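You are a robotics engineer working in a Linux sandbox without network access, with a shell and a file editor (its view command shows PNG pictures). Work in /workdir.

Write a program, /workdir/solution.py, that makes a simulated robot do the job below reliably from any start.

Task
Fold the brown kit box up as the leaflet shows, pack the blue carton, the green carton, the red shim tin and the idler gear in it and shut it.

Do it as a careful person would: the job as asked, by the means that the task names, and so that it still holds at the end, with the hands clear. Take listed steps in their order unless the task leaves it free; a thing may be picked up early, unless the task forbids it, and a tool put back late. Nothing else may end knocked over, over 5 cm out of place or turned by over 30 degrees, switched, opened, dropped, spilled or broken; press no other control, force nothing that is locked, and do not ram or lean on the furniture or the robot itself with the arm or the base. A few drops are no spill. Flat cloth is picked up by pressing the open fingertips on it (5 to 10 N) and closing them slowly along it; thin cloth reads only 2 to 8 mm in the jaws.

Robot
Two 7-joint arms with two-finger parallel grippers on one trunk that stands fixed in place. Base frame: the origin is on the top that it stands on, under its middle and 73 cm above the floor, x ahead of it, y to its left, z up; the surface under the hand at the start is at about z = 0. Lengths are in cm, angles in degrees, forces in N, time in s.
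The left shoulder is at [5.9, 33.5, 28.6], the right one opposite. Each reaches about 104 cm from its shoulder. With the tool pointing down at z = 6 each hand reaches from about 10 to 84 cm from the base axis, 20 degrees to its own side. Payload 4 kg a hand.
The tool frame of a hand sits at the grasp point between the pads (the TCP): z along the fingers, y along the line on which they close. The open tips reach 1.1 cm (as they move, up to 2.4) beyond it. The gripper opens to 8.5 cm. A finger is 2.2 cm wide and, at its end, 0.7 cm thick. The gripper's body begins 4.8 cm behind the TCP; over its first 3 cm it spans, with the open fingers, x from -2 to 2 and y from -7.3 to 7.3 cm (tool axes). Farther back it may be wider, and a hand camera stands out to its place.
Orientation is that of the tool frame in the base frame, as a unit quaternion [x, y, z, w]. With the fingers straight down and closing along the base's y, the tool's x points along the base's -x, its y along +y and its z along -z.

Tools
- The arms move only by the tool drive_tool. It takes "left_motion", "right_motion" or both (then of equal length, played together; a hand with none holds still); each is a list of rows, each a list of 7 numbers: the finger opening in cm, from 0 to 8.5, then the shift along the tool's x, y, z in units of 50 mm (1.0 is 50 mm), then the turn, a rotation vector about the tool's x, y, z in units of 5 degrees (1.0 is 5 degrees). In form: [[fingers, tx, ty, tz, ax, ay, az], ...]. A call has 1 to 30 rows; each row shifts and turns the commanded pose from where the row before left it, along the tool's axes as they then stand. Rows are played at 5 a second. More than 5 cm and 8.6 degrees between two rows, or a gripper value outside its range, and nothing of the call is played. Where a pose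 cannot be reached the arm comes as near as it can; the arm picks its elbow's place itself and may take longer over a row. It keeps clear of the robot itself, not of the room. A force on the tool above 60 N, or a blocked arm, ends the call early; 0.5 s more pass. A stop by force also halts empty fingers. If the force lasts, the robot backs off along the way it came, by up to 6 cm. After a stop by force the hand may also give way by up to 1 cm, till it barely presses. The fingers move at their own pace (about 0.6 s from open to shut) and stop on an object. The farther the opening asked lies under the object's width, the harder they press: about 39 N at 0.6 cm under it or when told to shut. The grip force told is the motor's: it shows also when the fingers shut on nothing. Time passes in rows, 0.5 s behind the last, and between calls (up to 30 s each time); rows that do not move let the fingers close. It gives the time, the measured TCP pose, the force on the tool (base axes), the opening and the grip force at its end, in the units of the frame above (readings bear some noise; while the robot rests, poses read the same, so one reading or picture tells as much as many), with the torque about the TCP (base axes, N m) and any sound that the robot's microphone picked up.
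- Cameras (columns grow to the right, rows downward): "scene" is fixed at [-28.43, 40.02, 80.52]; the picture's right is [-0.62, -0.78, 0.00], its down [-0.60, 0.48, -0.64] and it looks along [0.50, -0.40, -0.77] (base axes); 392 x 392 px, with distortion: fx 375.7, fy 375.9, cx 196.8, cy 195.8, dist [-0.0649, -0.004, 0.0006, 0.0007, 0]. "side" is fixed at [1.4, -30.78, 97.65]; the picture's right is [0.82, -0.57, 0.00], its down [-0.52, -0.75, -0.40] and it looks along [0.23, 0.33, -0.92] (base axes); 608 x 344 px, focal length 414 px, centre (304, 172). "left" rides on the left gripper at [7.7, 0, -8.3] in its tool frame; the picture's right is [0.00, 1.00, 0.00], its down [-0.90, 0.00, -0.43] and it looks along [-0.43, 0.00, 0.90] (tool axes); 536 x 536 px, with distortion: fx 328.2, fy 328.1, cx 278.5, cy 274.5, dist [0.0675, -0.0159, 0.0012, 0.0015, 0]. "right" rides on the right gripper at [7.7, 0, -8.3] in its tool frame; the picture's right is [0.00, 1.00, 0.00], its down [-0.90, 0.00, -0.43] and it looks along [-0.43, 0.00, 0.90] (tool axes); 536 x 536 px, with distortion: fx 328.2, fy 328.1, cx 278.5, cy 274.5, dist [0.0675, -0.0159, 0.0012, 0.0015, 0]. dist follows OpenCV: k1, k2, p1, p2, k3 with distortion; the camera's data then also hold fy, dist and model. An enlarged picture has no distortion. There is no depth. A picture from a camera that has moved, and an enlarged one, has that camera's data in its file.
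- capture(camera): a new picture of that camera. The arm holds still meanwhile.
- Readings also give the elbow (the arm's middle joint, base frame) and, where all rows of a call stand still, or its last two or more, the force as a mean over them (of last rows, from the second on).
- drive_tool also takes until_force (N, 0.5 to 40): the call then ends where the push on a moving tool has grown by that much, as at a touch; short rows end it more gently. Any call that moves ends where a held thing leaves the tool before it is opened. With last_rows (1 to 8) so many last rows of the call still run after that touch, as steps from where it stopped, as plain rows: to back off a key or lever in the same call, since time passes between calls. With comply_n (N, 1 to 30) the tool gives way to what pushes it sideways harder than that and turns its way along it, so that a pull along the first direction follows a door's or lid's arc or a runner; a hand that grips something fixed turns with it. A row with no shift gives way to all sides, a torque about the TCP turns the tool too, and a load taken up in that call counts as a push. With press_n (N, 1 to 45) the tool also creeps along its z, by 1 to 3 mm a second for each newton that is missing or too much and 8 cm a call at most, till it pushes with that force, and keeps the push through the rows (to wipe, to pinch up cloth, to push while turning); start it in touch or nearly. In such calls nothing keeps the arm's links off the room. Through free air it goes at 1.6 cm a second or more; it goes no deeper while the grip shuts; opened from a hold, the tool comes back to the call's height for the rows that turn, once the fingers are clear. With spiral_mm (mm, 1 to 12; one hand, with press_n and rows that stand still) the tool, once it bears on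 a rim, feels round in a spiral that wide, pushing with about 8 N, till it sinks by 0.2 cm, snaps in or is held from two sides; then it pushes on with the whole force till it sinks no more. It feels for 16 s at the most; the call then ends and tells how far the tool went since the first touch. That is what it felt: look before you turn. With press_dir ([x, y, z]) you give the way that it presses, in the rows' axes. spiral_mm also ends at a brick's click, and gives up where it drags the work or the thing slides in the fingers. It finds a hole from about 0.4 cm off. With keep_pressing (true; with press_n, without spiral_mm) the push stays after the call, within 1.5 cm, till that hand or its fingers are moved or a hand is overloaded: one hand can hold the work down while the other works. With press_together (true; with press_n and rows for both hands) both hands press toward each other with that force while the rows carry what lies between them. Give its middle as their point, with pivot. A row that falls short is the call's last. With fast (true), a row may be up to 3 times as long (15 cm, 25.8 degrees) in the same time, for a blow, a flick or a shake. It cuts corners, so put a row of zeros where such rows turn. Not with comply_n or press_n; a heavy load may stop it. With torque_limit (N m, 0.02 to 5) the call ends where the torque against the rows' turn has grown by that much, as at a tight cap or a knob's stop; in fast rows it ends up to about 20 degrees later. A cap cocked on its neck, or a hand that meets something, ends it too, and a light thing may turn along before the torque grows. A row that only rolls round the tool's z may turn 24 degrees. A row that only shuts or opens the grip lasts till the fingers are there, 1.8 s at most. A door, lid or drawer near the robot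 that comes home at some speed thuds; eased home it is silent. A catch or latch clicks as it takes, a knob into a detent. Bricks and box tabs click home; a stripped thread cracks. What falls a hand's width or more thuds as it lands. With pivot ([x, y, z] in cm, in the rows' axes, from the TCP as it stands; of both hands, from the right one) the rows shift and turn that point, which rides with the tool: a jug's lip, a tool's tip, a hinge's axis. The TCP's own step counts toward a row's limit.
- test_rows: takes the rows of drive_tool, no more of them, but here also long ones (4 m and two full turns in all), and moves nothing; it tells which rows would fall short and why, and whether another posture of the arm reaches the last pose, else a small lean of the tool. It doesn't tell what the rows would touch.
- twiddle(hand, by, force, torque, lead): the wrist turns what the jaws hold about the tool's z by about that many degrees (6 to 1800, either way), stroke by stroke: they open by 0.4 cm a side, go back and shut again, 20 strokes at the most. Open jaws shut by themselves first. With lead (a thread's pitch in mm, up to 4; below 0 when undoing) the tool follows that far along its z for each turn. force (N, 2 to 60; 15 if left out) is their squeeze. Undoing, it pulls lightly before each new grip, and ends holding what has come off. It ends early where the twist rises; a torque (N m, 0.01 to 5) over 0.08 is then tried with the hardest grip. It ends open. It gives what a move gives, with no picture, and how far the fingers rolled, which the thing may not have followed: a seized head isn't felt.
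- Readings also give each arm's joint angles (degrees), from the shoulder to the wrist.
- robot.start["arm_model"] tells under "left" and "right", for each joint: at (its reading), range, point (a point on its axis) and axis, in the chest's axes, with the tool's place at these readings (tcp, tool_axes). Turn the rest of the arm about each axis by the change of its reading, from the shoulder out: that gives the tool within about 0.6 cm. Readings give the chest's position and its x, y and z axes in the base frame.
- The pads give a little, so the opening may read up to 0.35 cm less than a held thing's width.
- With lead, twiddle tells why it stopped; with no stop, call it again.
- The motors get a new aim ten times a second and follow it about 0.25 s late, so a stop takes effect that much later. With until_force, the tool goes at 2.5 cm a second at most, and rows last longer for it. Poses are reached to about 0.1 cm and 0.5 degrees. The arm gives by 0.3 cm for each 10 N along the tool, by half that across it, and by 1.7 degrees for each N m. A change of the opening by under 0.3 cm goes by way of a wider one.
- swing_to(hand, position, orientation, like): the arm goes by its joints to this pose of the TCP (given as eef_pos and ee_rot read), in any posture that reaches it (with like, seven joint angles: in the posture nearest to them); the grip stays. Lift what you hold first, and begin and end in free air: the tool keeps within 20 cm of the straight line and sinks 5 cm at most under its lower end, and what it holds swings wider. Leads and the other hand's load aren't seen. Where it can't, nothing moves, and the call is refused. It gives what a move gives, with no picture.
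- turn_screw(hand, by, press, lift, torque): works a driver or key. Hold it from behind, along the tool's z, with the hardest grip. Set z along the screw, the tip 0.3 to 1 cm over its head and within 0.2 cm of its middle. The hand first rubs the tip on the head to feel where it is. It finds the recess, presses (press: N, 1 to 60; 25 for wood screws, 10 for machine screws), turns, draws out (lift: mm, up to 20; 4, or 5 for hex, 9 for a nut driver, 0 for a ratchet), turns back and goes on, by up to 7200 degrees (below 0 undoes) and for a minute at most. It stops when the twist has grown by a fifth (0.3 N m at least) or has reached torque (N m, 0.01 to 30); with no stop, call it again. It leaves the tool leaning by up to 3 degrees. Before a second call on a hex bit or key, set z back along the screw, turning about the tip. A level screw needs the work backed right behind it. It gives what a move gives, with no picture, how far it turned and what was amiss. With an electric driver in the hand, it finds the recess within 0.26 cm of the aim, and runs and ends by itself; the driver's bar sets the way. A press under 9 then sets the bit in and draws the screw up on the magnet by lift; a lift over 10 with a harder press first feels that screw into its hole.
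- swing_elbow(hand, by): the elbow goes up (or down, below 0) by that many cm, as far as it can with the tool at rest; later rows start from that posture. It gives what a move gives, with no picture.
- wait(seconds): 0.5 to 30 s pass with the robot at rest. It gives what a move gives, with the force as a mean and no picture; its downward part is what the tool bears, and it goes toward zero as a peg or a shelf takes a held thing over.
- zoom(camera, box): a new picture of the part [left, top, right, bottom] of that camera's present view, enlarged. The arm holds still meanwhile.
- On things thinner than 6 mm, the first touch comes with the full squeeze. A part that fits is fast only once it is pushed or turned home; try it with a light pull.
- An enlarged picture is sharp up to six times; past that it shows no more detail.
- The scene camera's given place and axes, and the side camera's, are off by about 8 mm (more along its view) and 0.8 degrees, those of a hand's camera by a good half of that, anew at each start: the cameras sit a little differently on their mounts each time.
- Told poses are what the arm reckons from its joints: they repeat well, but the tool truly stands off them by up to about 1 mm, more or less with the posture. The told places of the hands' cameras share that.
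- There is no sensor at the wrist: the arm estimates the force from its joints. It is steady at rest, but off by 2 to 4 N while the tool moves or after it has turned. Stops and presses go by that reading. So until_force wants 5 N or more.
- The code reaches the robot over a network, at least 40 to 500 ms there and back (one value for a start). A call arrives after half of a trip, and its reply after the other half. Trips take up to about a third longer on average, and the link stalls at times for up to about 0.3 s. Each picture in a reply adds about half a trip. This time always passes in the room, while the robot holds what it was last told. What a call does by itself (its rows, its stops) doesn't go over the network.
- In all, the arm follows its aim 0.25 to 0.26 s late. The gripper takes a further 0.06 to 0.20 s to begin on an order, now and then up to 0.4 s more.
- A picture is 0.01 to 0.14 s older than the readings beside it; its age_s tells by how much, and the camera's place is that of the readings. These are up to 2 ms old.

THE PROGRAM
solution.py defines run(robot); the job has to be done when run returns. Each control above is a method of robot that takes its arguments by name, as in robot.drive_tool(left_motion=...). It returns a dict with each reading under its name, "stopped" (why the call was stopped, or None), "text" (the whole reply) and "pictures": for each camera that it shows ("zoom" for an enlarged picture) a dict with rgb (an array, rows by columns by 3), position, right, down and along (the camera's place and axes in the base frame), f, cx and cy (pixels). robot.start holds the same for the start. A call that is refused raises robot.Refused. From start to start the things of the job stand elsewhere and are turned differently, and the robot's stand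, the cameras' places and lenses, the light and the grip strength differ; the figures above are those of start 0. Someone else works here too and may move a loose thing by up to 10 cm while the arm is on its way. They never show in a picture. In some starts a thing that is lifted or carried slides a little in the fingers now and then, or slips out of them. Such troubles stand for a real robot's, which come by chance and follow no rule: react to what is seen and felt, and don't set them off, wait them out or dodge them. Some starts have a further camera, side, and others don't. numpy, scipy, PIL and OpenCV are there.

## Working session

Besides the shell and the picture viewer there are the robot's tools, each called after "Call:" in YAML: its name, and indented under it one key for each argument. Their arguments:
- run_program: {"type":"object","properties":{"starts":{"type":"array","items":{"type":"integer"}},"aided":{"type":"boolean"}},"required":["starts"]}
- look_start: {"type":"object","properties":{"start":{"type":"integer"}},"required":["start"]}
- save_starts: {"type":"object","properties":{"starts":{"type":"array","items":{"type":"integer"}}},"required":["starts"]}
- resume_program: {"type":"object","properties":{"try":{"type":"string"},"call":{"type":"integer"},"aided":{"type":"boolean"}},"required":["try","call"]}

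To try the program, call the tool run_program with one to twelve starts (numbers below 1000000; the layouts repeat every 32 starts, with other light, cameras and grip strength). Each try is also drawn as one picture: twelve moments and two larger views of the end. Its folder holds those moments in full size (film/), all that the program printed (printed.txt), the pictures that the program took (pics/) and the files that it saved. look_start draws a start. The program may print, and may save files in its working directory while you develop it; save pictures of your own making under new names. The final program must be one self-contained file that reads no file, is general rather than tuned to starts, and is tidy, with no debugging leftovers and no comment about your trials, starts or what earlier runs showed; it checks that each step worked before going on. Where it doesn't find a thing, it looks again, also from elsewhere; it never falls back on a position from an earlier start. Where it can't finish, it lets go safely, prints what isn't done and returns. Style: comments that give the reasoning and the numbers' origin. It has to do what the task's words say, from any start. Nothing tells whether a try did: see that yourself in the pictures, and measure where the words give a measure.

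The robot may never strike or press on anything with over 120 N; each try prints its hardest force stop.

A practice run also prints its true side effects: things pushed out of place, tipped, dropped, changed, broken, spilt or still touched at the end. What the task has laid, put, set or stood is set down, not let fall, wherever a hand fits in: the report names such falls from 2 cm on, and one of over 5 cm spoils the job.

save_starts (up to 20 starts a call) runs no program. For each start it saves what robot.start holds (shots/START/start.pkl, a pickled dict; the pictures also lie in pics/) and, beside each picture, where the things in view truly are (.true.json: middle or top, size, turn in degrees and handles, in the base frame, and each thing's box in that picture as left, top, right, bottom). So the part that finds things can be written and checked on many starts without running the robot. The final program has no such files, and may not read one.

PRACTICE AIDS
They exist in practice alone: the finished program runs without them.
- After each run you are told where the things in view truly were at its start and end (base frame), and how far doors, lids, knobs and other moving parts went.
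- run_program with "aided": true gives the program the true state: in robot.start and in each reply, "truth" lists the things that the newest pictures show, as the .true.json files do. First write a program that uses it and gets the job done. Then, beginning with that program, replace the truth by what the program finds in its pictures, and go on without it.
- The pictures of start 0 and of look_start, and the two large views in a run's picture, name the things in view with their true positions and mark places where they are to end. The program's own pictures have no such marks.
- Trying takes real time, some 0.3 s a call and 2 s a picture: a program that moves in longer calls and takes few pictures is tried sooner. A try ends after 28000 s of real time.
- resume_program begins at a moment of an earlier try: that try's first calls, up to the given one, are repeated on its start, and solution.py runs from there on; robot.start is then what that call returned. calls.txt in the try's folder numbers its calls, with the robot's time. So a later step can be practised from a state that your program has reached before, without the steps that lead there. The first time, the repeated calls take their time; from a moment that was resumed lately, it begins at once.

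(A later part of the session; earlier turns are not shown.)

Call:
run_program:
  starts: [55,58,59,61,62,63,65,66]
  aided: true

```text
start 55: the program ran to its end; ended at 502 s after 268 calls; force stops 0; side effects: none; picture: runs/071_start55/film.png
truly, at the start (base frame, cm): brown kit box middle [17.9, 0.1, 0.2], turned 113.0 degrees; blue carton middle [27.2, -29.9, 1.0], turned 62.0 degrees; brown kit box inside top [17.8, 0.0, 0.3], turned 113.0 degrees; green carton middle [14.6, -29.2, 0.9], turned 101.0 degrees; red shim tin middle [26.8, 23.3, 0.9], turned 110.0 degrees; idler gear middle [10.4, 22.8, 0.9], turned 31.0 degrees; brown kit box inner wall middle [30.8, 5.7, 0.2], turned to 0.0 degrees (shut 90.0, open 0.0); brown kit box left front ear middle [30.9, -6.6, 0.2], turned to -0.0 degrees (shut 90.0, open 0.0); brown kit box wall top middle [28.5, 4.7, 0.2], turned to -0.0 degrees (shut 90.0, open 0.0); brown kit box right front ear middle [21.9, 14.2, 0.2], turned to -0.0 degrees (shut 90.0, open 0.0); brown kit box front wall middle [26.3, 3.7, 0.2], turned to -0.0 degrees (shut 90.0, open 0.0); brown kit box left side middle [22.4, -10.3, 0.2], turned to 0.0 degrees (shut 90.0, open 0.0); brown kit box left back ear middle [14.2, -13.8, 0.2], turned to 0.0 degrees (shut 90.0, open 0.0)
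truly, at the end (base frame, cm): brown kit box middle [31.1, -1.2, 0.2], turned 110.0 degrees; blue carton middle [34.5, -4.0, 1.3], turned 110.0 degrees; brown kit box inside top [31.0, -1.2, 0.3], turned 110.0 degrees; green carton middle [29.2, -5.8, 1.2], turned 110.0 degrees; red shim tin middle [32.2, 3.2, 1.2], turned 143.0 degrees; idler gear middle [27.0, 1.3, 1.2], turned 80.0 degrees; brown kit box left lid wing middle [33.6, -9.4, 2.8], turned to 94.9 degrees (shut 90.0, open 0.0); brown kit box right front ear middle [35.2, 7.1, 2.3], turned to 89.5 degrees (shut 90.0, open 0.0); brown kit box left side middle [34.2, -9.8, 2.3], turned to 89.1 degrees (shut 90.0, open 0.0); brown kit box wall top middle [37.3, 1.0, 4.5], turned to 84.2 degrees (shut 90.0, open 0.0); brown kit box left front ear middle [39.5, -5.1, 2.3], turned to 89.5 degrees (shut 90.0, open 0.0); brown kit box lid flap middle [36.6, 0.8, 2.7], turned to 86.3 degrees (shut 90.0, open 0.0); brown kit box right lid wing middle [27.8, 6.7, 2.8], turned to 94.7 degrees (shut 90.0, open 0.0); brown kit box front wall middle [37.7, 1.2, 2.3], turned to 89.3 degrees (shut 90.0, open 0.0); brown kit box inner wall middle [37.0, 0.9, 2.4], turned to 94.8 degrees (shut 90.0, open 0.0); brown kit box right side middle [28.0, 7.5, 2.3], turned to 89.1 degrees (shut 90.0, open 0.0)
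truly, parts that move: brown kit box inner wall turns from 90 (shut) to 0 (open) degrees: 0 at the start, 0 to 110.8 on the way, 94.8 at the end; brown kit box left front ear turns from 90 (shut) to 0 (open) degrees: -0 at the start, -71.9 to 159.4 on the way, 89.5 at the end; brown kit box wall top turns from 90 (shut) to 0 (open) degrees: -0 at the start, -0 to 97.6 on the way, 84.2 at the end; brown kit box right front ear turns from 90 (shut) to 0 (open) degrees: -0 at the start, -68.1 to 159.2 on the way, 89.5 at the end; brown kit box front wall turns from 90 (shut) to 0 (open) degrees: -0 at the start, -0 to 90.7 on the way, 89.3 at the end; brown kit box left side turns from 90 (shut) to 0 (open) degrees: 0 at the start, 0 to 158.7 on the way, 89.1 at the end; brown kit box left back ear turns from 90 (shut) to 0 (open) degrees: 0 at the start, -71.9 to 163.3 on the way, 89.4 at the end; brown kit box right side turns from 90 (shut) to 0 (open) degrees: 0 at the start, 0 to 157.6 on the way, 89.1 at the end

start 58: the program ran to its end; ended at 627 s after 299 calls; force stops 0; side effects: none; picture: runs/071_start58/film.png
truly, at the start (base frame, cm): brown kit box middle [23.6, 1.4, 0.2], turned 84.0 degrees; blue carton middle [28.5, -28.8, 1.0], turned -161.0 degrees; brown kit box inside top [23.4, 1.4, 0.3], turned 84.0 degrees; green carton middle [25.1, -18.1, 0.9], turned -145.0 degrees; red shim tin middle [20.0, 34.2, 0.9], turned 7.0 degrees; idler gear middle [28.6, 20.2, 0.9], turned 145.0 degrees; brown kit box left front ear middle [31.7, -10.8, 0.2], turned to -0.0 degrees (shut 90.0, open 0.0); brown kit box inner wall middle [37.5, 0.0, 0.2], turned to 0.0 degrees (shut 90.0, open 0.0); brown kit box wall top middle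 [35.1, 0.2, 0.2], turned to -0.0 degrees (shut 90.0, open 0.0); brown kit box front wall middle [32.6, 0.5, 0.2], turned to -0.0 degrees (shut 90.0, open 0.0); brown kit box left side middle [22.4, -9.8, 0.2], turned to 0.0 degrees (shut 90.0, open 0.0); brown kit box right front ear middle [34.0, 11.7, 0.2], turned to -0.0 degrees (shut 90.0, open 0.0); brown kit box left back ear middle [13.5, -8.9, 0.2], turned to 0.0 degrees (shut 90.0, open 0.0)
truly, at the end (base frame, cm): brown kit box middle [31.0, -1.2, 0.2], turned 110.0 degrees; blue carton middle [26.7, 1.1, 1.3], turned -160.0 degrees; brown kit box inside top [30.9, -1.3, 0.3], turned 110.0 degrees; green carton middle [34.7, -3.8, 1.2], turned -70.0 degrees; red shim tin middle [29.1, -5.9, 1.2], turned 27.0 degrees; idler gear middle [32.3, 3.1, 1.2], turned 176.0 degrees; brown kit box left lid wing middle [33.6, -9.4, 2.8], turned to 94.9 degrees (shut 90.0, open 0.0); brown kit box right front ear middle [35.0, 7.1, 2.3], turned to 89.5 degrees (shut 90.0, open 0.0); brown kit box left side middle [34.2, -9.8, 2.3], turned to 89.2 degrees (shut 90.0, open 0.0); brown kit box wall top middle [37.2, 1.1, 4.5], turned to 84.8 degrees (shut 90.0, open 0.0); brown kit box left front ear middle [39.5, -5.0, 2.3], turned to 89.5 degrees (shut 90.0, open 0.0); brown kit box front wall middle [37.5, 1.2, 2.3], turned to 89.3 degrees (shut 90.0, open 0.0); brown kit box lid flap middle [36.4, 0.8, 2.6], turned to 85.9 degrees (shut 90.0, open 0.0); brown kit box inner wall middle [36.9, 1.0, 2.4], turned to 94.2 degrees (shut 90.0, open 0.0); brown kit box right lid wing middle [27.6, 6.8, 2.8], turned to 90.3 degrees (shut 90.0, open 0.0); brown kit box right side middle [27.8, 7.4, 2.3], turned to 89.2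 degrees (shut 90.0, open 0.0)
truly, parts that move: brown kit box left front ear turns from 90 (shut) to 0 (open) degrees: -0 at the start, -68.3 to 159 on the way, 89.5 at the end; brown kit box inner wall turns from 90 (shut) to 0 (open) degrees: 0 at the start, 0 to 109.4 on the way, 94.2 at the end; brown kit box wall top turns from 90 (shut) to 0 (open) degrees: -0 at the start, -0 to 97.3 on the way, 84.8 at the end; brown kit box front wall turns from 90 (shut) to 0 (open) degrees: -0 at the start, -0 to 90.6 on the way, 89.3 at the end; brown kit box left side turns from 90 (shut) to 0 (open) degrees: 0 at the start, 0 to 157.6 on the way, 89.2 at the end; brown kit box right front ear turns from 90 (shut) to 0 (open) degrees: -0 at the start, -70.6 to 160.4 on the way, 89.5 at the end; brown kit box left back ear turns from 90 (shut) to 0 (open) degrees: 0 at the start, -68.3 to 161.9 on the way, 89.4 at the end; brown kit box right side turns from 90 (shut) to 0 (open) degrees: 0 at the start, 0 to 158.3 on the way, 89.2 at the end

start 59: the program ran to its end; ended at 512 s after 263 calls; force stops 0; side effects: none; picture: runs/071_start59/film.png
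truly, at the start (base frame, cm): brown kit box middle [25.5, -4.3, 0.2], turned 72.0 degrees; blue carton middle [12.3, -24.2, 1.0], turned 84.0 degrees; brown kit box inside top [25.3, -4.2, 0.3], turned 72.0 degrees; green carton middle [30.9, -31.0, 0.9], turned 8.0 degrees; red shim tin middle [10.1, 18.1, 0.9], turned 17.0 degrees; idler gear middle [28.8, 16.7, 0.9], turned 26.0 degrees; brown kit box right front ear middle [37.8, 3.6, 0.2], turned to -0.0 degrees (shut 90.0, open 0.0); brown kit box right side middle [29.0, 6.5, 0.2], turned to 0.0 degrees (shut 90.0, open 0.0); brown kit box inner wall middle [38.8, -8.6, 0.2], turned to -0.0 degrees (shut 90.0, open 0.0); brown kit box wall top middle [36.4, -7.9, 0.2], turned to -0.0 degrees (shut 90.0, open 0.0); brown kit box front wall middle [34.1, -7.1, 0.2], turned to -0.0 degrees (shut 90.0, open 0.0); brown kit box right back ear middle [20.4, 9.3, 0.2], turned to 0.0 degrees (shut 90.0, open 0.0); brown kit box back wall middle [16.8, -1.4, 0.2], turned to -0.0 degrees (shut 90.0, open 0.0); brown kit box left front ear middle [30.8, -17.9, 0.2], turned to -0.0 degrees (shut 90.0, open 0.0); brown kit box right lid wing middle [11.7, 11.1, 0.2], turned to 0.0 degrees (shut 90.0, open 0.0); brown kit box left side middle [21.9, -15.0, 0.2], turned to 0.0 degrees (shut 90.0, open 0.0)
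truly, at the end (base frame, cm): brown kit box middle [31.2, -1.2, 0.2], turned 110.0 degrees; blue carton middle [29.4, -5.8, 1.3], turned 20.0 degrees; brown kit box inside top [31.0, -1.3, 0.3], turned 110.0 degrees; green carton middle [34.8, -3.7, 1.2], turned 20.0 degrees; red shim tin middle [27.0, 1.2, 1.2], turned 56.0 degrees; idler gear middle [32.6, 3.3, 1.2], turned 66.0 degrees; brown kit box left lid wing middle [33.7, -9.5, 2.7], turned to 92.9 degrees (shut 90.0, open 0.0); brown kit box right front ear middle [35.2, 7.1, 2.3], turned to 89.5 degrees (shut 90.0, open 0.0); brown kit box left side middle [34.3, -9.8, 2.3], turned to 89.3 degrees (shut 90.0, open 0.0); brown kit box wall top middle [37.4, 1.0, 4.5], turned to 81.9 degrees (shut 90.0, open 0.0); brown kit box left front ear middle [39.6, -5.0, 2.3], turned to 89.5 degrees (shut 90.0, open 0.0); brown kit box front wall middle [37.7, 1.2, 2.3], turned to 89.4 degrees (shut 90.0, open 0.0); brown kit box inner wall middle [37.0, 0.9, 2.4], turned to 97.0 degrees (shut 90.0, open 0.0); brown kit box right lid wing middle [27.8, 6.7, 2.7], turned to 93.9 degrees (shut 90.0, open 0.0); brown kit box right side middle [28.0, 7.4, 2.3], turned to 89.3 degrees (shut 90.0, open 0.0); brown kit box lid flap middle [36.6, 0.8, 2.5], turned to 85.5 degrees (shut 90.0, open 0.0)
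truly, parts that move: brown kit box right front ear turns from 90 (shut) to 0 (open) degrees: -0 at the start, -70.8 to 160.1 on the way, 89.5 at the end; brown kit box right side turns from 90 (shut) to 0 (open) degrees: 0 at the start, 0 to 158.4 on the way, 89.3 at the end; brown kit box inner wall turns from 90 (shut) to 0 (open) degrees: -0 at the start, -0 to 108.8 on the way, 97 at the end; brown kit box wall top turns from 90 (shut) to 0 (open) degrees: -0 at the start, -0 to 88.5 on the way, 81.9 at the end; brown kit box front wall turns from 90 (shut) to 0 (open) degrees: -0 at the start, -0 to 90.6 on the way, 89.4 at the end; brown kit box right back ear turns from 90 (shut) to 0 (open) degrees: 0 at the start, -70.7 to 164.8 on the way, 89.4 at the end; brown kit box back wall turns from 90 (shut) to 0 (open) degrees: -0 at the start, -1 to 90.6 on the way, 87.2 at the end; brown kit box left front ear turns from 90 (shut) to 0 (open) degrees: -0 at the start, -69.6 to 160.2 on the way, 89.5 at the end

start 61: the program ran to its end; ended at 513 s after 270 calls; force stops 0; side effects: none; picture: runs/071_start61/film.png
truly, at the start (base frame, cm): brown kit box middle [22.5, 0.5, 0.2], turned 95.0 degrees; blue carton middle [26.0, -25.8, 1.0], turned 0.0 degrees; brown kit box inside top [22.3, 0.4, 0.3], turned 95.0 degrees; green carton middle [17.7, -18.9, 0.9], turned 44.0 degrees; red shim tin middle [34.1, 27.4, 0.9], turned 35.0 degrees; idler gear middle [30.6, 35.8, 0.9], turned -81.0 degrees; brown kit box left front ear middle [32.6, -10.0, 0.2], turned to -0.0 degrees (shut 90.0, open 0.0); brown kit box inner wall middle [36.4, 1.6, 0.2], turned to 0.0 degrees (shut 90.0, open 0.0); brown kit box wall top middle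 [34.0, 1.4, 0.2], turned to -0.0 degrees (shut 90.0, open 0.0); brown kit box front wall middle [31.5, 1.2, 0.2], turned to -0.0 degrees (shut 90.0, open 0.0); brown kit box right front ear middle [30.8, 12.5, 0.2], turned to -0.0 degrees (shut 90.0, open 0.0); brown kit box left side middle [23.4, -10.8, 0.2], turned to 0.0 degrees (shut 90.0, open 0.0); brown kit box right side middle [21.5, 11.7, 0.2], turned to 0.0 degrees (shut 90.0, open 0.0); brown kit box left back ear middle [14.4, -11.5, 0.2], turned to 0.0 degrees (shut 90.0, open 0.0)
truly, at the end (base frame, cm): brown kit box middle [31.1, -1.3, 0.2], turned 109.0 degrees; blue carton middle [26.8, 1.2, 1.3], turned 19.0 degrees; brown kit box inside top [30.9, -1.3, 0.3], turned 109.0 degrees; green carton middle [29.2, -5.7, 1.2], turned 19.0 degrees; red shim tin middle [32.2, 3.0, 1.2], turned 64.0 degrees; idler gear middle [34.9, -3.7, 1.2], turned -63.0 degrees; brown kit box left lid wing middle [33.4, -9.5, 2.8], turned to 95.2 degrees (shut 90.0, open 0.0); brown kit box right front ear middle [35.2, 7.0, 2.3], turned to 89.5 degrees (shut 90.0, open 0.0); brown kit box left side middle [34.1, -9.9, 2.3], turned to 89.2 degrees (shut 90.0, open 0.0); brown kit box wall top middle [37.3, 0.9, 4.5], turned to 85.3 degrees (shut 90.0, open 0.0); brown kit box left front ear middle [39.4, -5.2, 2.3], turned to 89.5 degrees (shut 90.0, open 0.0); brown kit box right lid wing middle [27.8, 6.7, 2.8], turned to 95.1 degrees (shut 90.0, open 0.0); brown kit box front wall middle [37.6, 1.0, 2.3], turned to 89.3 degrees (shut 90.0, open 0.0); brown kit box lid flap middle [36.5, 0.6, 2.6], turned to 85.9 degrees (shut 90.0, open 0.0); brown kit box inner wall middle [36.9, 0.8, 2.4], turned to 93.8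 degrees (shut 90.0, open 0.0); brown kit box right side middle [28.1, 7.4, 2.3], turned to 89.2 degrees (shut 90.0, open 0.0)
truly, parts that move: brown kit box left front ear turns from 90 (shut) to 0 (open) degrees: -0 at the start, -68.6 to 159.5 on the way, 89.5 at the end; brown kit box inner wall turns from 90 (shut) to 0 (open) degrees: 0 at the start, 0 to 107.9 on the way, 93.8 at the end; brown kit box wall top turns from 90 (shut) to 0 (open) degrees: -0 at the start, -0 to 98.4 on the way, 85.3 at the end; brown kit box front wall turns from 90 (shut) to 0 (open) degrees: -0 at the start, -0 to 90.7 on the way, 89.3 at the end; brown kit box right front ear turns from 90 (shut) to 0 (open) degrees: -0 at the start, -69.8 to 159.1 on the way, 89.5 at the end; brown kit box left side turns from 90 (shut) to 0 (open) degrees: 0 at the start, 0 to 157.7 on the way, 89.2 at the end; brown kit box right side turns from 90 (shut) to 0 (open) degrees: 0 at the start, 0 to 158.1 on the way, 89.2 at the end; brown kit box left back ear turns from 90 (shut) to 0 (open) degrees: 0 at the start, -68.6 to 163.7 on the way, 89.4 at the end

start 62: the program ran to its end; ended at 371 s after 193 calls; force stops 0; side effects: none; picture: runs/071_start62/film.png
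truly, at the start (base frame, cm): brown kit box middle [22.5, -3.1, 0.2], turned 94.0 degrees; blue carton middle [26.1, -23.5, 1.0], turned -50.0 degrees; brown kit box inside top [22.4, -3.2, 0.3], turned 94.0 degrees; green carton middle [14.9, -26.7, 0.9], turned 32.0 degrees; red shim tin middle [18.8, 22.3, 0.9], turned 95.0 degrees; idler gear middle [31.4, 20.5, 0.9], turned -54.0 degrees; brown kit box right front ear middle [31.0, 8.8, 0.2], turned to -0.0 degrees (shut 90.0, open 0.0); brown kit box inner wall middle [36.5, -2.1, 0.2], turned to 0.0 degrees (shut 90.0, open 0.0); brown kit box wall top middle [34.1, -2.3, 0.2], turned to -0.0 degrees (shut 90.0, open 0.0); brown kit box front wall middle [31.6, -2.5, 0.2], turned to -0.0 degrees (shut 90.0, open 0.0); brown kit box left front ear middle [32.6, -13.7, 0.2], turned to -0.0 degrees (shut 90.0, open 0.0); brown kit box right side middle [21.7, 8.1, 0.2], turned to 0.0 degrees (shut 90.0, open 0.0); brown kit box left side middle [23.3, -14.4, 0.2], turned to 0.0 degrees (shut 90.0, open 0.0); brown kit box right back ear middle [12.7, 7.5, 0.2], turned to 0.0 degrees (shut 90.0, open 0.0); brown kit box back wall middle [13.5, -3.8, 0.2], turned to -0.0 degrees (shut 90.0, open 0.0)
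truly, at the end (base frame, cm): brown kit box middle [30.5, 0.0, 0.2], turned 90.0 degrees; blue carton middle [26.1, -23.5, 1.0], turned -50.0 degrees; brown kit box inside top [30.4, 0.0, 0.3], turned 90.0 degrees; green carton middle [7.0, -30.9, 0.9], turned 30.0 degrees; red shim tin middle [18.8, 22.3, 0.9], turned 95.0 degrees; idler gear middle [31.4, 20.5, 0.9], turned -54.0 degrees; brown kit box left lid wing middle [16.4, -8.6, 8.5], turned to 96.4 degrees (shut 90.0, open 0.0); brown kit box right lid wing middle [16.3, 8.5, 8.5], turned to 95.8 degrees (shut 90.0, open 0.0); brown kit box right side middle [30.5, 9.2, 2.3], turned to 89.0 degrees (shut 90.0, open 0.0); brown kit box left side middle [30.6, -9.2, 2.3], turned to 89.0 degrees (shut 90.0, open 0.0)
truly, parts that move: brown kit box right front ear turns from 90 (shut) to 0 (open) degrees: -0 at the start, -68.6 to 160 on the way, 89.5 at the end; brown kit box inner wall turns from 90 (shut) to 0 (open) degrees: 0 at the start, 0 to 109.1 on the way, 94.4 at the end; brown kit box wall top turns from 90 (shut) to 0 (open) degrees: -0 at the start, -0 to 97.2 on the way, 84.5 at the end; brown kit box front wall turns from 90 (shut) to 0 (open) degrees: -0 at the start, -0 to 90.7 on the way, 89.3 at the end; brown kit box left front ear turns from 90 (shut) to 0 (open) degrees: -0 at the start, -69.1 to 159.6 on the way, 89.5 at the end; brown kit box right side turns from 90 (shut) to 0 (open) degrees: 0 at the start, 0 to 157.7 on the way, 89 at the end; brown kit box left side turns from 90 (shut) to 0 (open) degrees: 0 at the start, 0 to 157.9 on the way, 89 at the end; brown kit box right back ear turns from 90 (shut) to 0 (open) degrees: 0 at the start, -68.6 to 162.9 on the way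, 88.2 at the end

start 63: the program ran to its end; ended at 574 s after 290 calls; force stops 0; side effects: none; picture: runs/071_start63/film.png
truly, at the start (base frame, cm): brown kit box middle [25.8, 4.0, 0.2], turned 92.0 degrees; blue carton middle [17.8, -17.1, 1.0], turned 82.0 degrees; brown kit box inside top [25.6, 4.0, 0.3], turned 92.0 degrees; green carton middle [8.0, -22.8, 0.9], turned -4.0 degrees; red shim tin middle [28.8, 34.9, 0.9], turned 161.0 degrees; idler gear middle [22.3, 24.4, 0.9], turned -35.0 degrees; brown kit box left front ear middle [35.5, -6.9, 0.2], turned to -0.0 degrees (shut 90.0, open 0.0); brown kit box inner wall middle [39.8, 4.6, 0.2], turned to -0.0 degrees (shut 90.0, open 0.0); brown kit box wall top middle [37.3, 4.5, 0.2], turned to -0.0 degrees (shut 90.0, open 0.0); brown kit box front wall middle [34.9, 4.4, 0.2], turned to -0.0 degrees (shut 90.0, open 0.0); brown kit box right front ear middle [34.6, 15.7, 0.2], turned to -0.0 degrees (shut 90.0, open 0.0); brown kit box left side middle [26.2, -7.3, 0.2], turned to 0.0 degrees (shut 90.0, open 0.0); brown kit box right side middle [25.4, 15.4, 0.2], turned to 0.0 degrees (shut 90.0, open 0.0); brown kit box left back ear middle [17.2, -7.6, 0.2], turned to 0.0 degrees (shut 90.0, open 0.0); brown kit box back wall middle [16.7, 3.7, 0.2], turned to -0.0 degrees (shut 90.0, open 0.0); brown kit box right back ear middle [16.4, 15.0, 0.2], turned to 0.0 degrees (shut 90.0, open 0.0)
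truly, at the end (base frame, cm): brown kit box middle [31.2, -1.2, 0.2], turned 110.0 degrees; blue carton middle [34.6, -4.1, 1.3], turned -160.0 degrees; brown kit box inside top [31.0, -1.3, 0.3], turned 110.0 degrees; green carton middle [29.4, -5.9, 1.2], turned -70.0 degrees; red shim tin middle [32.2, 2.9, 1.2], turned -178.0 degrees; idler gear middle [27.3, 1.3, 1.2], turned -4.0 degrees; brown kit box left lid wing middle [33.7, -9.5, 2.7], turned to 93.4 degrees (shut 90.0, open 0.0); brown kit box right front ear middle [35.1, 7.1, 2.3], turned to 89.5 degrees (shut 90.0, open 0.0); brown kit box left side middle [34.3, -9.8, 2.3], turned to 89.4 degrees (shut 90.0, open 0.0); brown kit box wall top middle [37.4, 1.1, 4.5], turned to 83.8 degrees (shut 90.0, open 0.0); brown kit box left front ear middle [39.6, -5.0, 2.3], turned to 89.5 degrees (shut 90.0, open 0.0); brown kit box front wall middle [37.7, 1.2, 2.3], turned to 89.3 degrees (shut 90.0, open 0.0); brown kit box inner wall middle [37.0, 0.9, 2.4], turned to 95.2 degrees (shut 90.0, open 0.0); brown kit box lid flap middle [36.6, 0.8, 2.4], turned to 85.3 degrees (shut 90.0, open 0.0); brown kit box right lid wing middle [27.7, 6.6, 2.7], turned to 95.0 degrees (shut 90.0, open 0.0); brown kit box right side middle [28.0, 7.4, 2.3], turned to 89.4 degrees (shut 90.0, open 0.0)
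truly, parts that move: brown kit box left front ear turns from 90 (shut) to 0 (open) degrees: -0 at the start, -69.7 to 158.7 on the way, 89.5 at the end; brown kit box inner wall turns from 90 (shut) to 0 (open) degrees: -0 at the start, -0 to 110.7 on the way, 95.2 at the end; brown kit box wall top turns from 90 (shut) to 0 (open) degrees: -0 at the start, -0 to 97.1 on the way, 83.8 at the end; brown kit box front wall turns from 90 (shut) to 0 (open) degrees: -0 at the start, -0 to 90.7 on the way, 89.3 at the end; brown kit box right front ear turns from 90 (shut) to 0 (open) degrees: -0 at the start, -70.1 to 159.8 on the way, 89.5 at the end; brown kit box left side turns from 90 (shut) to 0 (open) degrees: 0 at the start, 0 to 158.1 on the way, 89.4 at the end; brown kit box right side turns from 90 (shut) to 0 (open) degrees: 0 at the start, -0.1 to 158.2 on the way, 89.4 at the end; brown kit box left back ear turns from 90 (shut) to 0 (open) degrees: 0 at the start, -69.7 to 164.4 on the way, 89.5 at the end

start 65: the program ran to its end; ended at 502 s after 275 calls; force stops 0; side effects: none; picture: runs/071_start65/film.png
truly, at the start (base frame, cm): brown kit box middle [23.2, 0.2, 0.2], turned 83.0 degrees; blue carton middle [32.2, -21.8, 1.0], turned -76.0 degrees; brown kit box inside top [23.1, 0.3, 0.3], turned 83.0 degrees; green carton middle [21.0, -35.4, 0.9], turned 38.0 degrees; red shim tin middle [32.6, 23.2, 0.9], turned -24.0 degrees; idler gear middle [24.2, 24.5, 0.9], turned -17.0 degrees; brown kit box left front ear middle [31.1, -12.1, 0.2], turned to -0.0 degrees (shut 90.0, open 0.0); brown kit box inner wall middle [37.1, -1.5, 0.2], turned to 0.0 degrees (shut 90.0, open 0.0); brown kit box wall top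 middle [34.7, -1.2, 0.2], turned to -0.0 degrees (shut 90.0, open 0.0); brown kit box front wall middle [32.2, -0.9, 0.2], turned to -0.0 degrees (shut 90.0, open 0.0); brown kit box right front ear middle [33.8, 10.3, 0.2], turned to -0.0 degrees (shut 90.0, open 0.0); brown kit box left side middle [21.8, -11.0, 0.2], turned to 0.0 degrees (shut 90.0, open 0.0); brown kit box right side middle [24.6, 11.5, 0.2], turned to 0.0 degrees (shut 90.0, open 0.0); brown kit box left back ear middle [12.9, -9.8, 0.2], turned to 0.0 degrees (shut 90.0, open 0.0); brown kit box back wall middle [14.2, 1.4, 0.2], turned to -0.0 degrees (shut 90.0, open 0.0); brown kit box right back ear middle [15.7, 12.6, 0.2], turned to 0.0 degrees (shut 90.0, open 0.0)
truly, at the end (base frame, cm): brown kit box middle [31.2, -1.3, 0.2], turned 110.0 degrees; blue carton middle [32.2, 3.2, 1.3], turned -70.0 degrees; brown kit box inside top [31.0, -1.4, 0.3], turned 110.0 degrees; green carton middle [29.5, -5.9, 1.2], turned 20.0 degrees; red shim tin middle [34.6, -3.9, 1.2], turned 7.0 degrees; idler gear middle [26.8, 1.1, 1.2], turned 13.0 degrees; brown kit box left lid wing middle [33.7, -9.5, 2.8], turned to 94.8 degrees (shut 90.0, open 0.0); brown kit box right front ear middle [35.1, 7.1, 2.3], turned to 89.5 degrees (shut 90.0, open 0.0); brown kit box left side middle [34.4, -9.9, 2.3], turned to 89.2 degrees (shut 90.0, open 0.0); brown kit box wall top middle [37.4, 1.0, 4.5], turned to 84.5 degrees (shut 90.0, open 0.0); brown kit box left front ear middle [39.6, -5.1, 2.3], turned to 89.5 degrees (shut 90.0, open 0.0); brown kit box front wall middle [37.7, 1.1, 2.3], turned to 89.3 degrees (shut 90.0, open 0.0); brown kit box lid flap middle [36.6, 0.7, 2.6], turned to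 86.0 degrees (shut 90.0, open 0.0); brown kit box inner wall middle [37.0, 0.9, 2.4], turned to 94.5 degrees (shut 90.0, open 0.0); brown kit box right lid wing middle [27.7, 6.6, 2.8], turned to 93.6 degrees (shut 90.0, open 0.0); brown kit box right side middle [28.0, 7.3, 2.3], turned to 89.2 degrees (shut 90.0, open 0.0)
truly, parts that move: brown kit box left front ear turns from 90 (shut) to 0 (open) degrees: -0 at the start, -69.8 to 159.3 on the way, 89.5 at the end; brown kit box inner wall turns from 90 (shut) to 0 (open) degrees: 0 at the start, 0 to 109.9 on the way, 94.5 at the end; brown kit box wall top turns from 90 (shut) to 0 (open) degrees: -0 at the start, -0 to 97.1 on the way, 84.5 at the end; brown kit box front wall turns from 90 (shut) to 0 (open) degrees: -0 at the start, -0 to 90.7 on the way, 89.3 at the end; brown kit box right front ear turns from 90 (shut) to 0 (open) degrees: -0 at the start, -68.4 to 160.2 on the way, 89.5 at the end; brown kit box left side turns from 90 (shut) to 0 (open) degrees: 0 at the start, 0 to 158.1 on the way, 89.2 at the end; brown kit box right side turns from 90 (shut) to 0 (open) degrees: 0 at the start, 0 to 157.7 on the way, 89.2 at the end; brown kit box left back ear turns from 90 (shut) to 0 (open) degrees: 0 at the start, -69.8 to 161 on the way, 89.4 at the end

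start 66: the program ran to its end; ended at 582 s after 278 calls; force stops 0; side effects: none; picture: runs/071_start66/film.png
truly, at the start (base frame, cm): brown kit box middle [22.3, 0.8, 0.2], turned 56.0 degrees; blue carton middle [3.8, -17.4, 1.0], turned -28.0 degrees; brown kit box inside top [22.2, 0.9, 0.3], turned 56.0 degrees; green carton middle [30.6, -24.2, 0.9], turned -129.0 degrees; red shim tin middle [26.6, 31.8, 0.9], turned 59.0 degrees; idler gear middle [32.9, 23.0, 0.9], turned 106.0 degrees; brown kit box inner wall middle [33.9, -7.1, 0.2], turned to 0.0 degrees (shut 90.0, open 0.0); brown kit box wall top middle [31.9, -5.7, 0.2], turned to -0.0 degrees (shut 90.0, open 0.0); brown kit box front wall middle [29.8, -4.3, 0.2], turned to -0.0 degrees (shut 90.0, open 0.0); brown kit box right front ear middle [36.4, 4.9, 0.2], turned to -0.0 degrees (shut 90.0, open 0.0); brown kit box left front ear middle [23.6, -13.8, 0.2], turned to -0.0 degrees (shut 90.0, open 0.0); brown kit box right side middle [28.7, 10.1, 0.2], turned to 0.0 degrees (shut 90.0, open 0.0); brown kit box left side middle [16.0, -8.6, 0.2], turned to 0.0 degrees (shut 90.0, open 0.0); brown kit box right back ear middle [21.2, 15.2, 0.2], turned to 0.0 degrees (shut 90.0, open 0.0)
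truly, at the end (base frame, cm): brown kit box middle [31.0, -1.3, 0.2], turned 110.0 degrees; blue carton middle [29.0, -5.7, 1.3], turned -161.0 degrees; brown kit box inside top [30.9, -1.3, 0.3], turned 110.0 degrees; green carton middle [34.5, -3.9, 1.2], turned -161.0 degrees; red shim tin middle [26.8, 1.1, 1.2], turned 77.0 degrees; idler gear middle [32.2, 3.1, 1.2], turned 134.0 degrees; brown kit box left lid wing middle [33.5, -9.5, 2.8], turned to 95.6 degrees (shut 90.0, open 0.0); brown kit box right front ear middle [35.1, 7.0, 2.3], turned to 89.5 degrees (shut 90.0, open 0.0); brown kit box left side middle [34.1, -9.9, 2.3], turned to 89.1 degrees (shut 90.0, open 0.0); brown kit box wall top middle [37.3, 0.9, 4.5], turned to 84.9 degrees (shut 90.0, open 0.0); brown kit box left front ear middle [39.4, -5.2, 2.3], turned to 89.5 degrees (shut 90.0, open 0.0); brown kit box lid flap middle [36.5, 0.7, 2.7], turned to 86.3 degrees (shut 90.0, open 0.0); brown kit box right lid wing middle [27.8, 6.6, 2.8], turned to 95.6 degrees (shut 90.0, open 0.0); brown kit box front wall middle [37.6, 1.0, 2.3], turned to 89.3 degrees (shut 90.0, open 0.0); brown kit box inner wall middle [36.9, 0.8, 2.4], turned to 94.1 degrees (shut 90.0, open 0.0); brown kit box right side middle [28.0, 7.4, 2.3], turned to 89.1 degrees (shut 90.0, open 0.0)
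truly, parts that move: brown kit box inner wall turns from 90 (shut) to 0 (open) degrees: 0 at the start, 0 to 108.6 on the way, 94.1 at the end; brown kit box wall top turns from 90 (shut) to 0 (open) degrees: -0 at the start, -0 to 97.6 on the way, 84.9 at the end; brown kit box front wall turns from 90 (shut) to 0 (open) degrees: -0 at the start, -0 to 90.7 on the way, 89.3 at the end; brown kit box right front ear turns from 90 (shut) to 0 (open) degrees: -0 at the start, -68.6 to 160 on the way, 89.5 at the end; brown kit box left front ear turns from 90 (shut) to 0 (open) degrees: -0 at the start, -70.4 to 160.2 on the way, 89.5 at the end; brown kit box right side turns from 90 (shut) to 0 (open) degrees: 0 at the start, -0.1 to 157.7 on the way, 89.1 at the end; brown kit box left side turns from 90 (shut) to 0 (open) degrees: 0 at the start, 0 to 158.3 on the way, 89.1 at the end; brown kit box right back ear turns from 90 (shut) to 0 (open) degrees: 0 at the start, -68.5 to 163 on the way, 89.4 at the end
```

```bash
cd /workdir && ./lgs "" 170 14
```

```text
04:23:04
== 071_start55 1c 1d
   LOWQ  q0.65 [17.9,0.2,381.7] []
   STOP 205 stopped in row 15 (right hand): touch
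#268 t502 shut_lid q1.00 [31.1,-1.2,20] back=87 lid=93 flap=86
== 071_start58 1c 1d
   LOWQ  q0.69 [23.6,1.6,353.4] []
   STOP 144 stopped in row 16 (left hand): the held thing left the tool
#299 t627 shut_lid q1.00 [31,-1.2,20] back=87 lid=94 flap=86
== 071_start59 0c 1d
   LOWQ  q0.61 ERR[-0.4,0.3,-0.2] [25.1,-4,341.8] []
#247 t477  b e0.1[-3.1,-3.7] r e0.2[-3,3.7] g e0.8[2.6,-3.6] i e0.6[2.9,3.7] q0.93 [30.5,-1.5,20] 
#263 t512 shut_lid q1.00 [31.2,-1.2,20] back=87 lid=94 flap=86
== 071_start61 1c 1d
   STOP 127 stopped in row 16 (right hand): the held thing left the tool
   STOP 166 stopped in row 15 (right hand): touch
#270 t513 shut_lid q1.00 [31.1,-1.3,19] back=87 lid=94 flap=86
== 071_start62 1c 1d
   LOWQ  q0.57 ERR[0.1,0.3,-0.2] [22.6,-2.8,3.8] []
Trouble while trying to pack the green carton: the green carton is not where it should be
#189 t368 transfer g MISS q0.89 [g[7,-30.9]] [30.5,0,0] 
Stopped: the green carton was not found. Not done: packing the parts, shutting the lid.
== 071_start63 1c 1d
   LOWQ  q0.49 ERR[-0.4,0.6,1.4] [25.4,4.6,363.4] []
   STOP 127 stopped in row 16 (right hand): the held thing left the tool
#197 t417 transfer i e0.5 i e0.8[-2.6,3.6] q0.91 [i[-2.7,3.6]] [30.6,0,0] 
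   STOP 207 stopped in row 9 (left hand): the held thing left the tool
Trouble while trying to pack the blue carton: the blue carton slipped out
#274 t538  g e0.3[-3.3,-3.8] i e0.7[-2.7,3.7] b e0.2[2.2,-3.9] r e0.3[2.4,3.4] q0.94 [30.7,-1.5,20] 
#290 t573 shut_lid q1.00 [31.2,-1.2,20] back=87 lid=94 flap=85 be+=90
== 071_start65 1c 1d
   STOP 122 stopped in row 16 (left hand): the held thing left the tool
#275 t502 shut_lid q0.98 [31.2,-1.3,20] back=87 lid=94 flap=86 be-=89
== 071_start66 1c 2d
   LOWQ  q0.55 ERR[0.1,-0.4,-0] [22.4,0.4,326] []
   STOP 215 stopped in row 15 (right hand): touch
#261 t542  b e0.3[-3.3,-3.6] r e0.4[-3.2,3.5] g e0.6[2.5,-3.6] i e0.7[2.6,3.7] q0.93 [30.4,-1.6,20] 
#278 t581 shut_lid q1.00 [31,-1.3,20] back=87 lid=93 flap=86 be-=89
```

```bash
cd /workdir && tail -8 runs/071_start62/log.txt | cut -c1-150; grep -A6 "STOP 207" runs/071_start63/log.txt | cut -c1-150; grep -E "^#20[3-9]" runs/071_start63/v.txt; cat dev/kv.py; ls runs/071_start62/k* | tail -16; ls runs/071_start62/film
```

```text
#130 t288 fold_wing [32,-0.1,0] w-=96
#145 t316 fold_flap q0.97 [30.5,-1.6,20] top=85 inner=94 lid=0 flap=44
#155 t330 carry q0.89 [30.5,0,0] back=40
Trouble while trying to pack the green carton: the green carton is not where it should be
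#189 t368 transfer g MISS q0.89 [g[7,-30.9]] [30.5,0,0] 
Stopped: the green carton was not found. Not done: packing the parts, shutting the lid.
#193 t371 end [30.5,0,0] 
wall 593
   STOP 207 stopped in row 9 (left hand): the held thing left the tool
Trouble while trying to pack the blue carton: the blue carton slipped out
#216 t447 transfer b e0.2 q0.90 [30.6,0,0] 
#236 t481 transfer b e0.3 b e0.2[2.3,-3.9] q0.90 [b[2.3,-3.9]] [30.6,0,0] 
#257 t514 transfer r e0.3 r e0.3[2.5,3.5] q0.90 [r[2.4,3.5]] [30.6,0,0] 
#267 t529 carry q0.93 [g[-3.3,-3.8]] [i[-2.8,3.7]] [30.7,-1.5,20] 
#274 t538  g e0.3[-3.3,-3.8] i e0.7[-2.7,3.7] b e0.2[2.2,-3.9] r e0.3[2.4,3.4] q0.94 [30.7,-1.5,20] 
#204 transfer l[-13.1,-16.7,3]F[2,-1,3]g8.53 [0,0,-0.6] 
#205 transfer l[-13.1,-16.7,0]F[1,1,-1]g8.47 [0,0,-0.6] 
#206 transfer l[-13.1,-16.7,0]F[0,1,-2]g4.99 [0,0,-0.6] 
#207 transfer l[-12.4,-17,12.2]F[-0,1,-1] [0,0,-0.6] 
#208 transfer l[2.2,-3.8,6.6]F[-1,0,-1] [0,0,-0.6] 
#209 transfer l[0.8,-17.5,15.2]F[-1,1,-1] [0,0,-0.6] 
import sys,pickle,cv2,numpy as np,glob
def load(f):
    Q,T=pickle.load(open(f,'rb'))
    for p in Q.values(): p['rgb']=cv2.imdecode(p['rgb'],1)
    return Q,T
def mont(ims,cols,w,out='/workdir/v/a.png'):
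    ims=[cv2.resize(i,(w,w*i.shape[0]//i.shape[1]),interpolation=cv2.INTER_AREA) for i in ims]; h=max(i.shape[0] for i in ims)
    M=np.zeros((-(-len(ims)//cols)*h,cols*w,3),np.uint8)
    for k,i in enumerate(ims): M[k//cols*h:k//cols*h+i.shape[0],k%cols*w:k%cols*w+w]=i if i.ndim==3 else i[...,None]
    cv2.imwrite(out,M[...,::-1])
if __name__=='__main__':
    ims=[]
    for f in sys.argv[3:]: ims+=[p['rgb'] for p in load(f)[0].values()]
    mont(ims,int(sys.argv[1]),int(sys.argv[2]))
runs/071_start62/k027_look.pkl
runs/071_start62/k028_look.pkl
runs/071_start62/k029_pin_green.pkl
runs/071_start62/k030_pin_green.pkl
runs/071_start62/k031_look.pkl
runs/071_start62/k032_look.pkl
runs/071_start62/k033_look.pkl
runs/071_start62/k034_look.pkl
runs/071_start62/k035_look.pkl
runs/071_start62/k036_look.pkl
runs/071_start62/k037_look.pkl
runs/071_start62/k038_look.pkl
runs/071_start62/k039_look.pkl
runs/071_start62/k040_look.pkl
runs/071_start62/k041_look.pkl
runs/071_start62/k042_look.pkl
00_0s.png
01_24s.png
02_48s.png
03_77s.png
04_96s.png
05_119s.png
06_150s.png
07_177s.png
08_214s.png
09_267s.png
10_320s.png
11_371s.png
```

View /workdir/runs/071_start62/film.png

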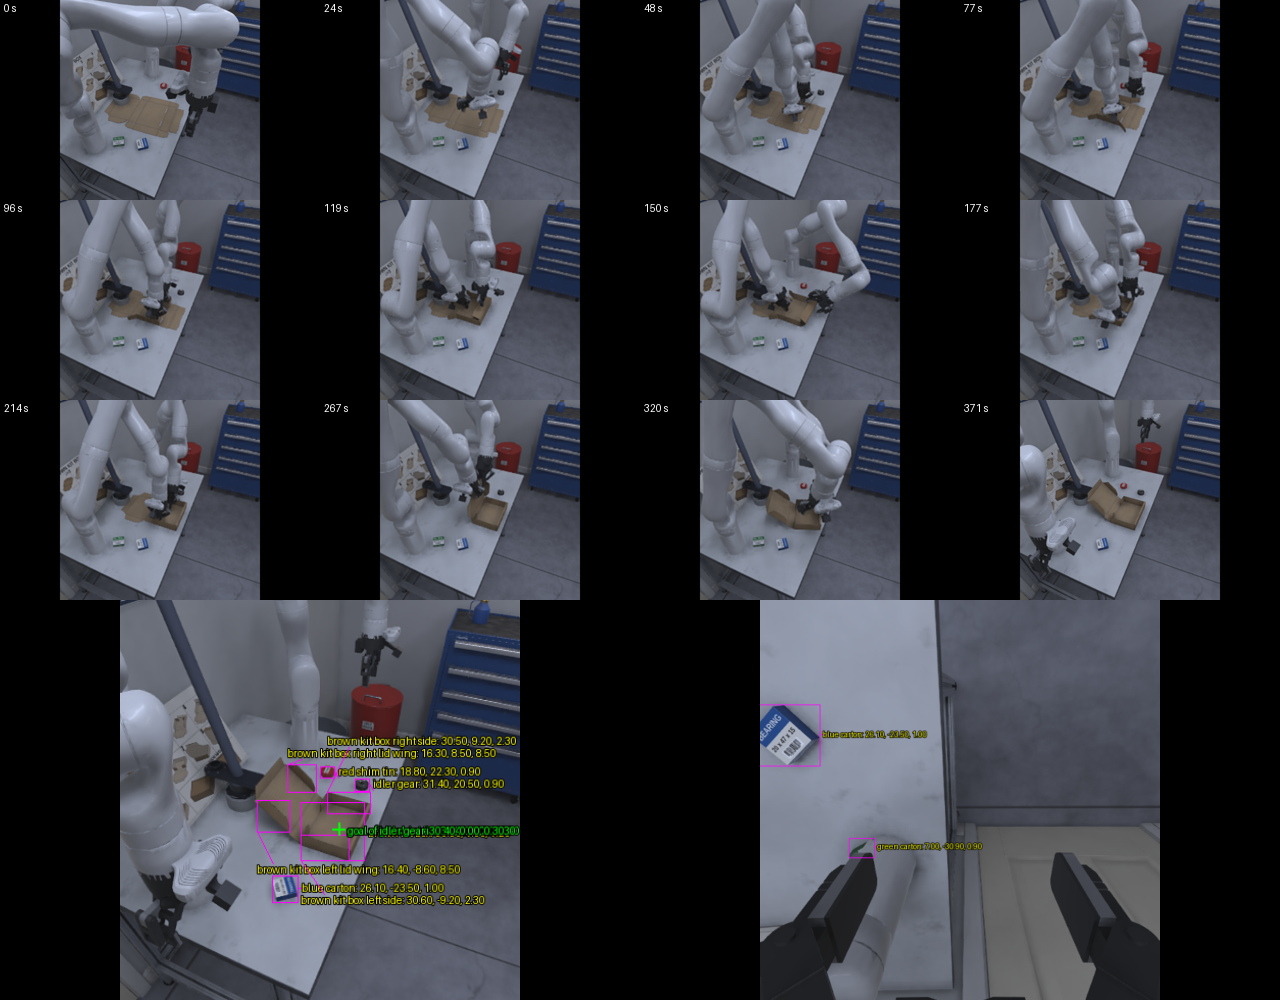

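```bash
cd /workdir && python3 dev/kv.py 3 400 runs/071_start62/k029* runs/071_start62/k030* runs/071_start62/k036*
```

```text
(no output)
```

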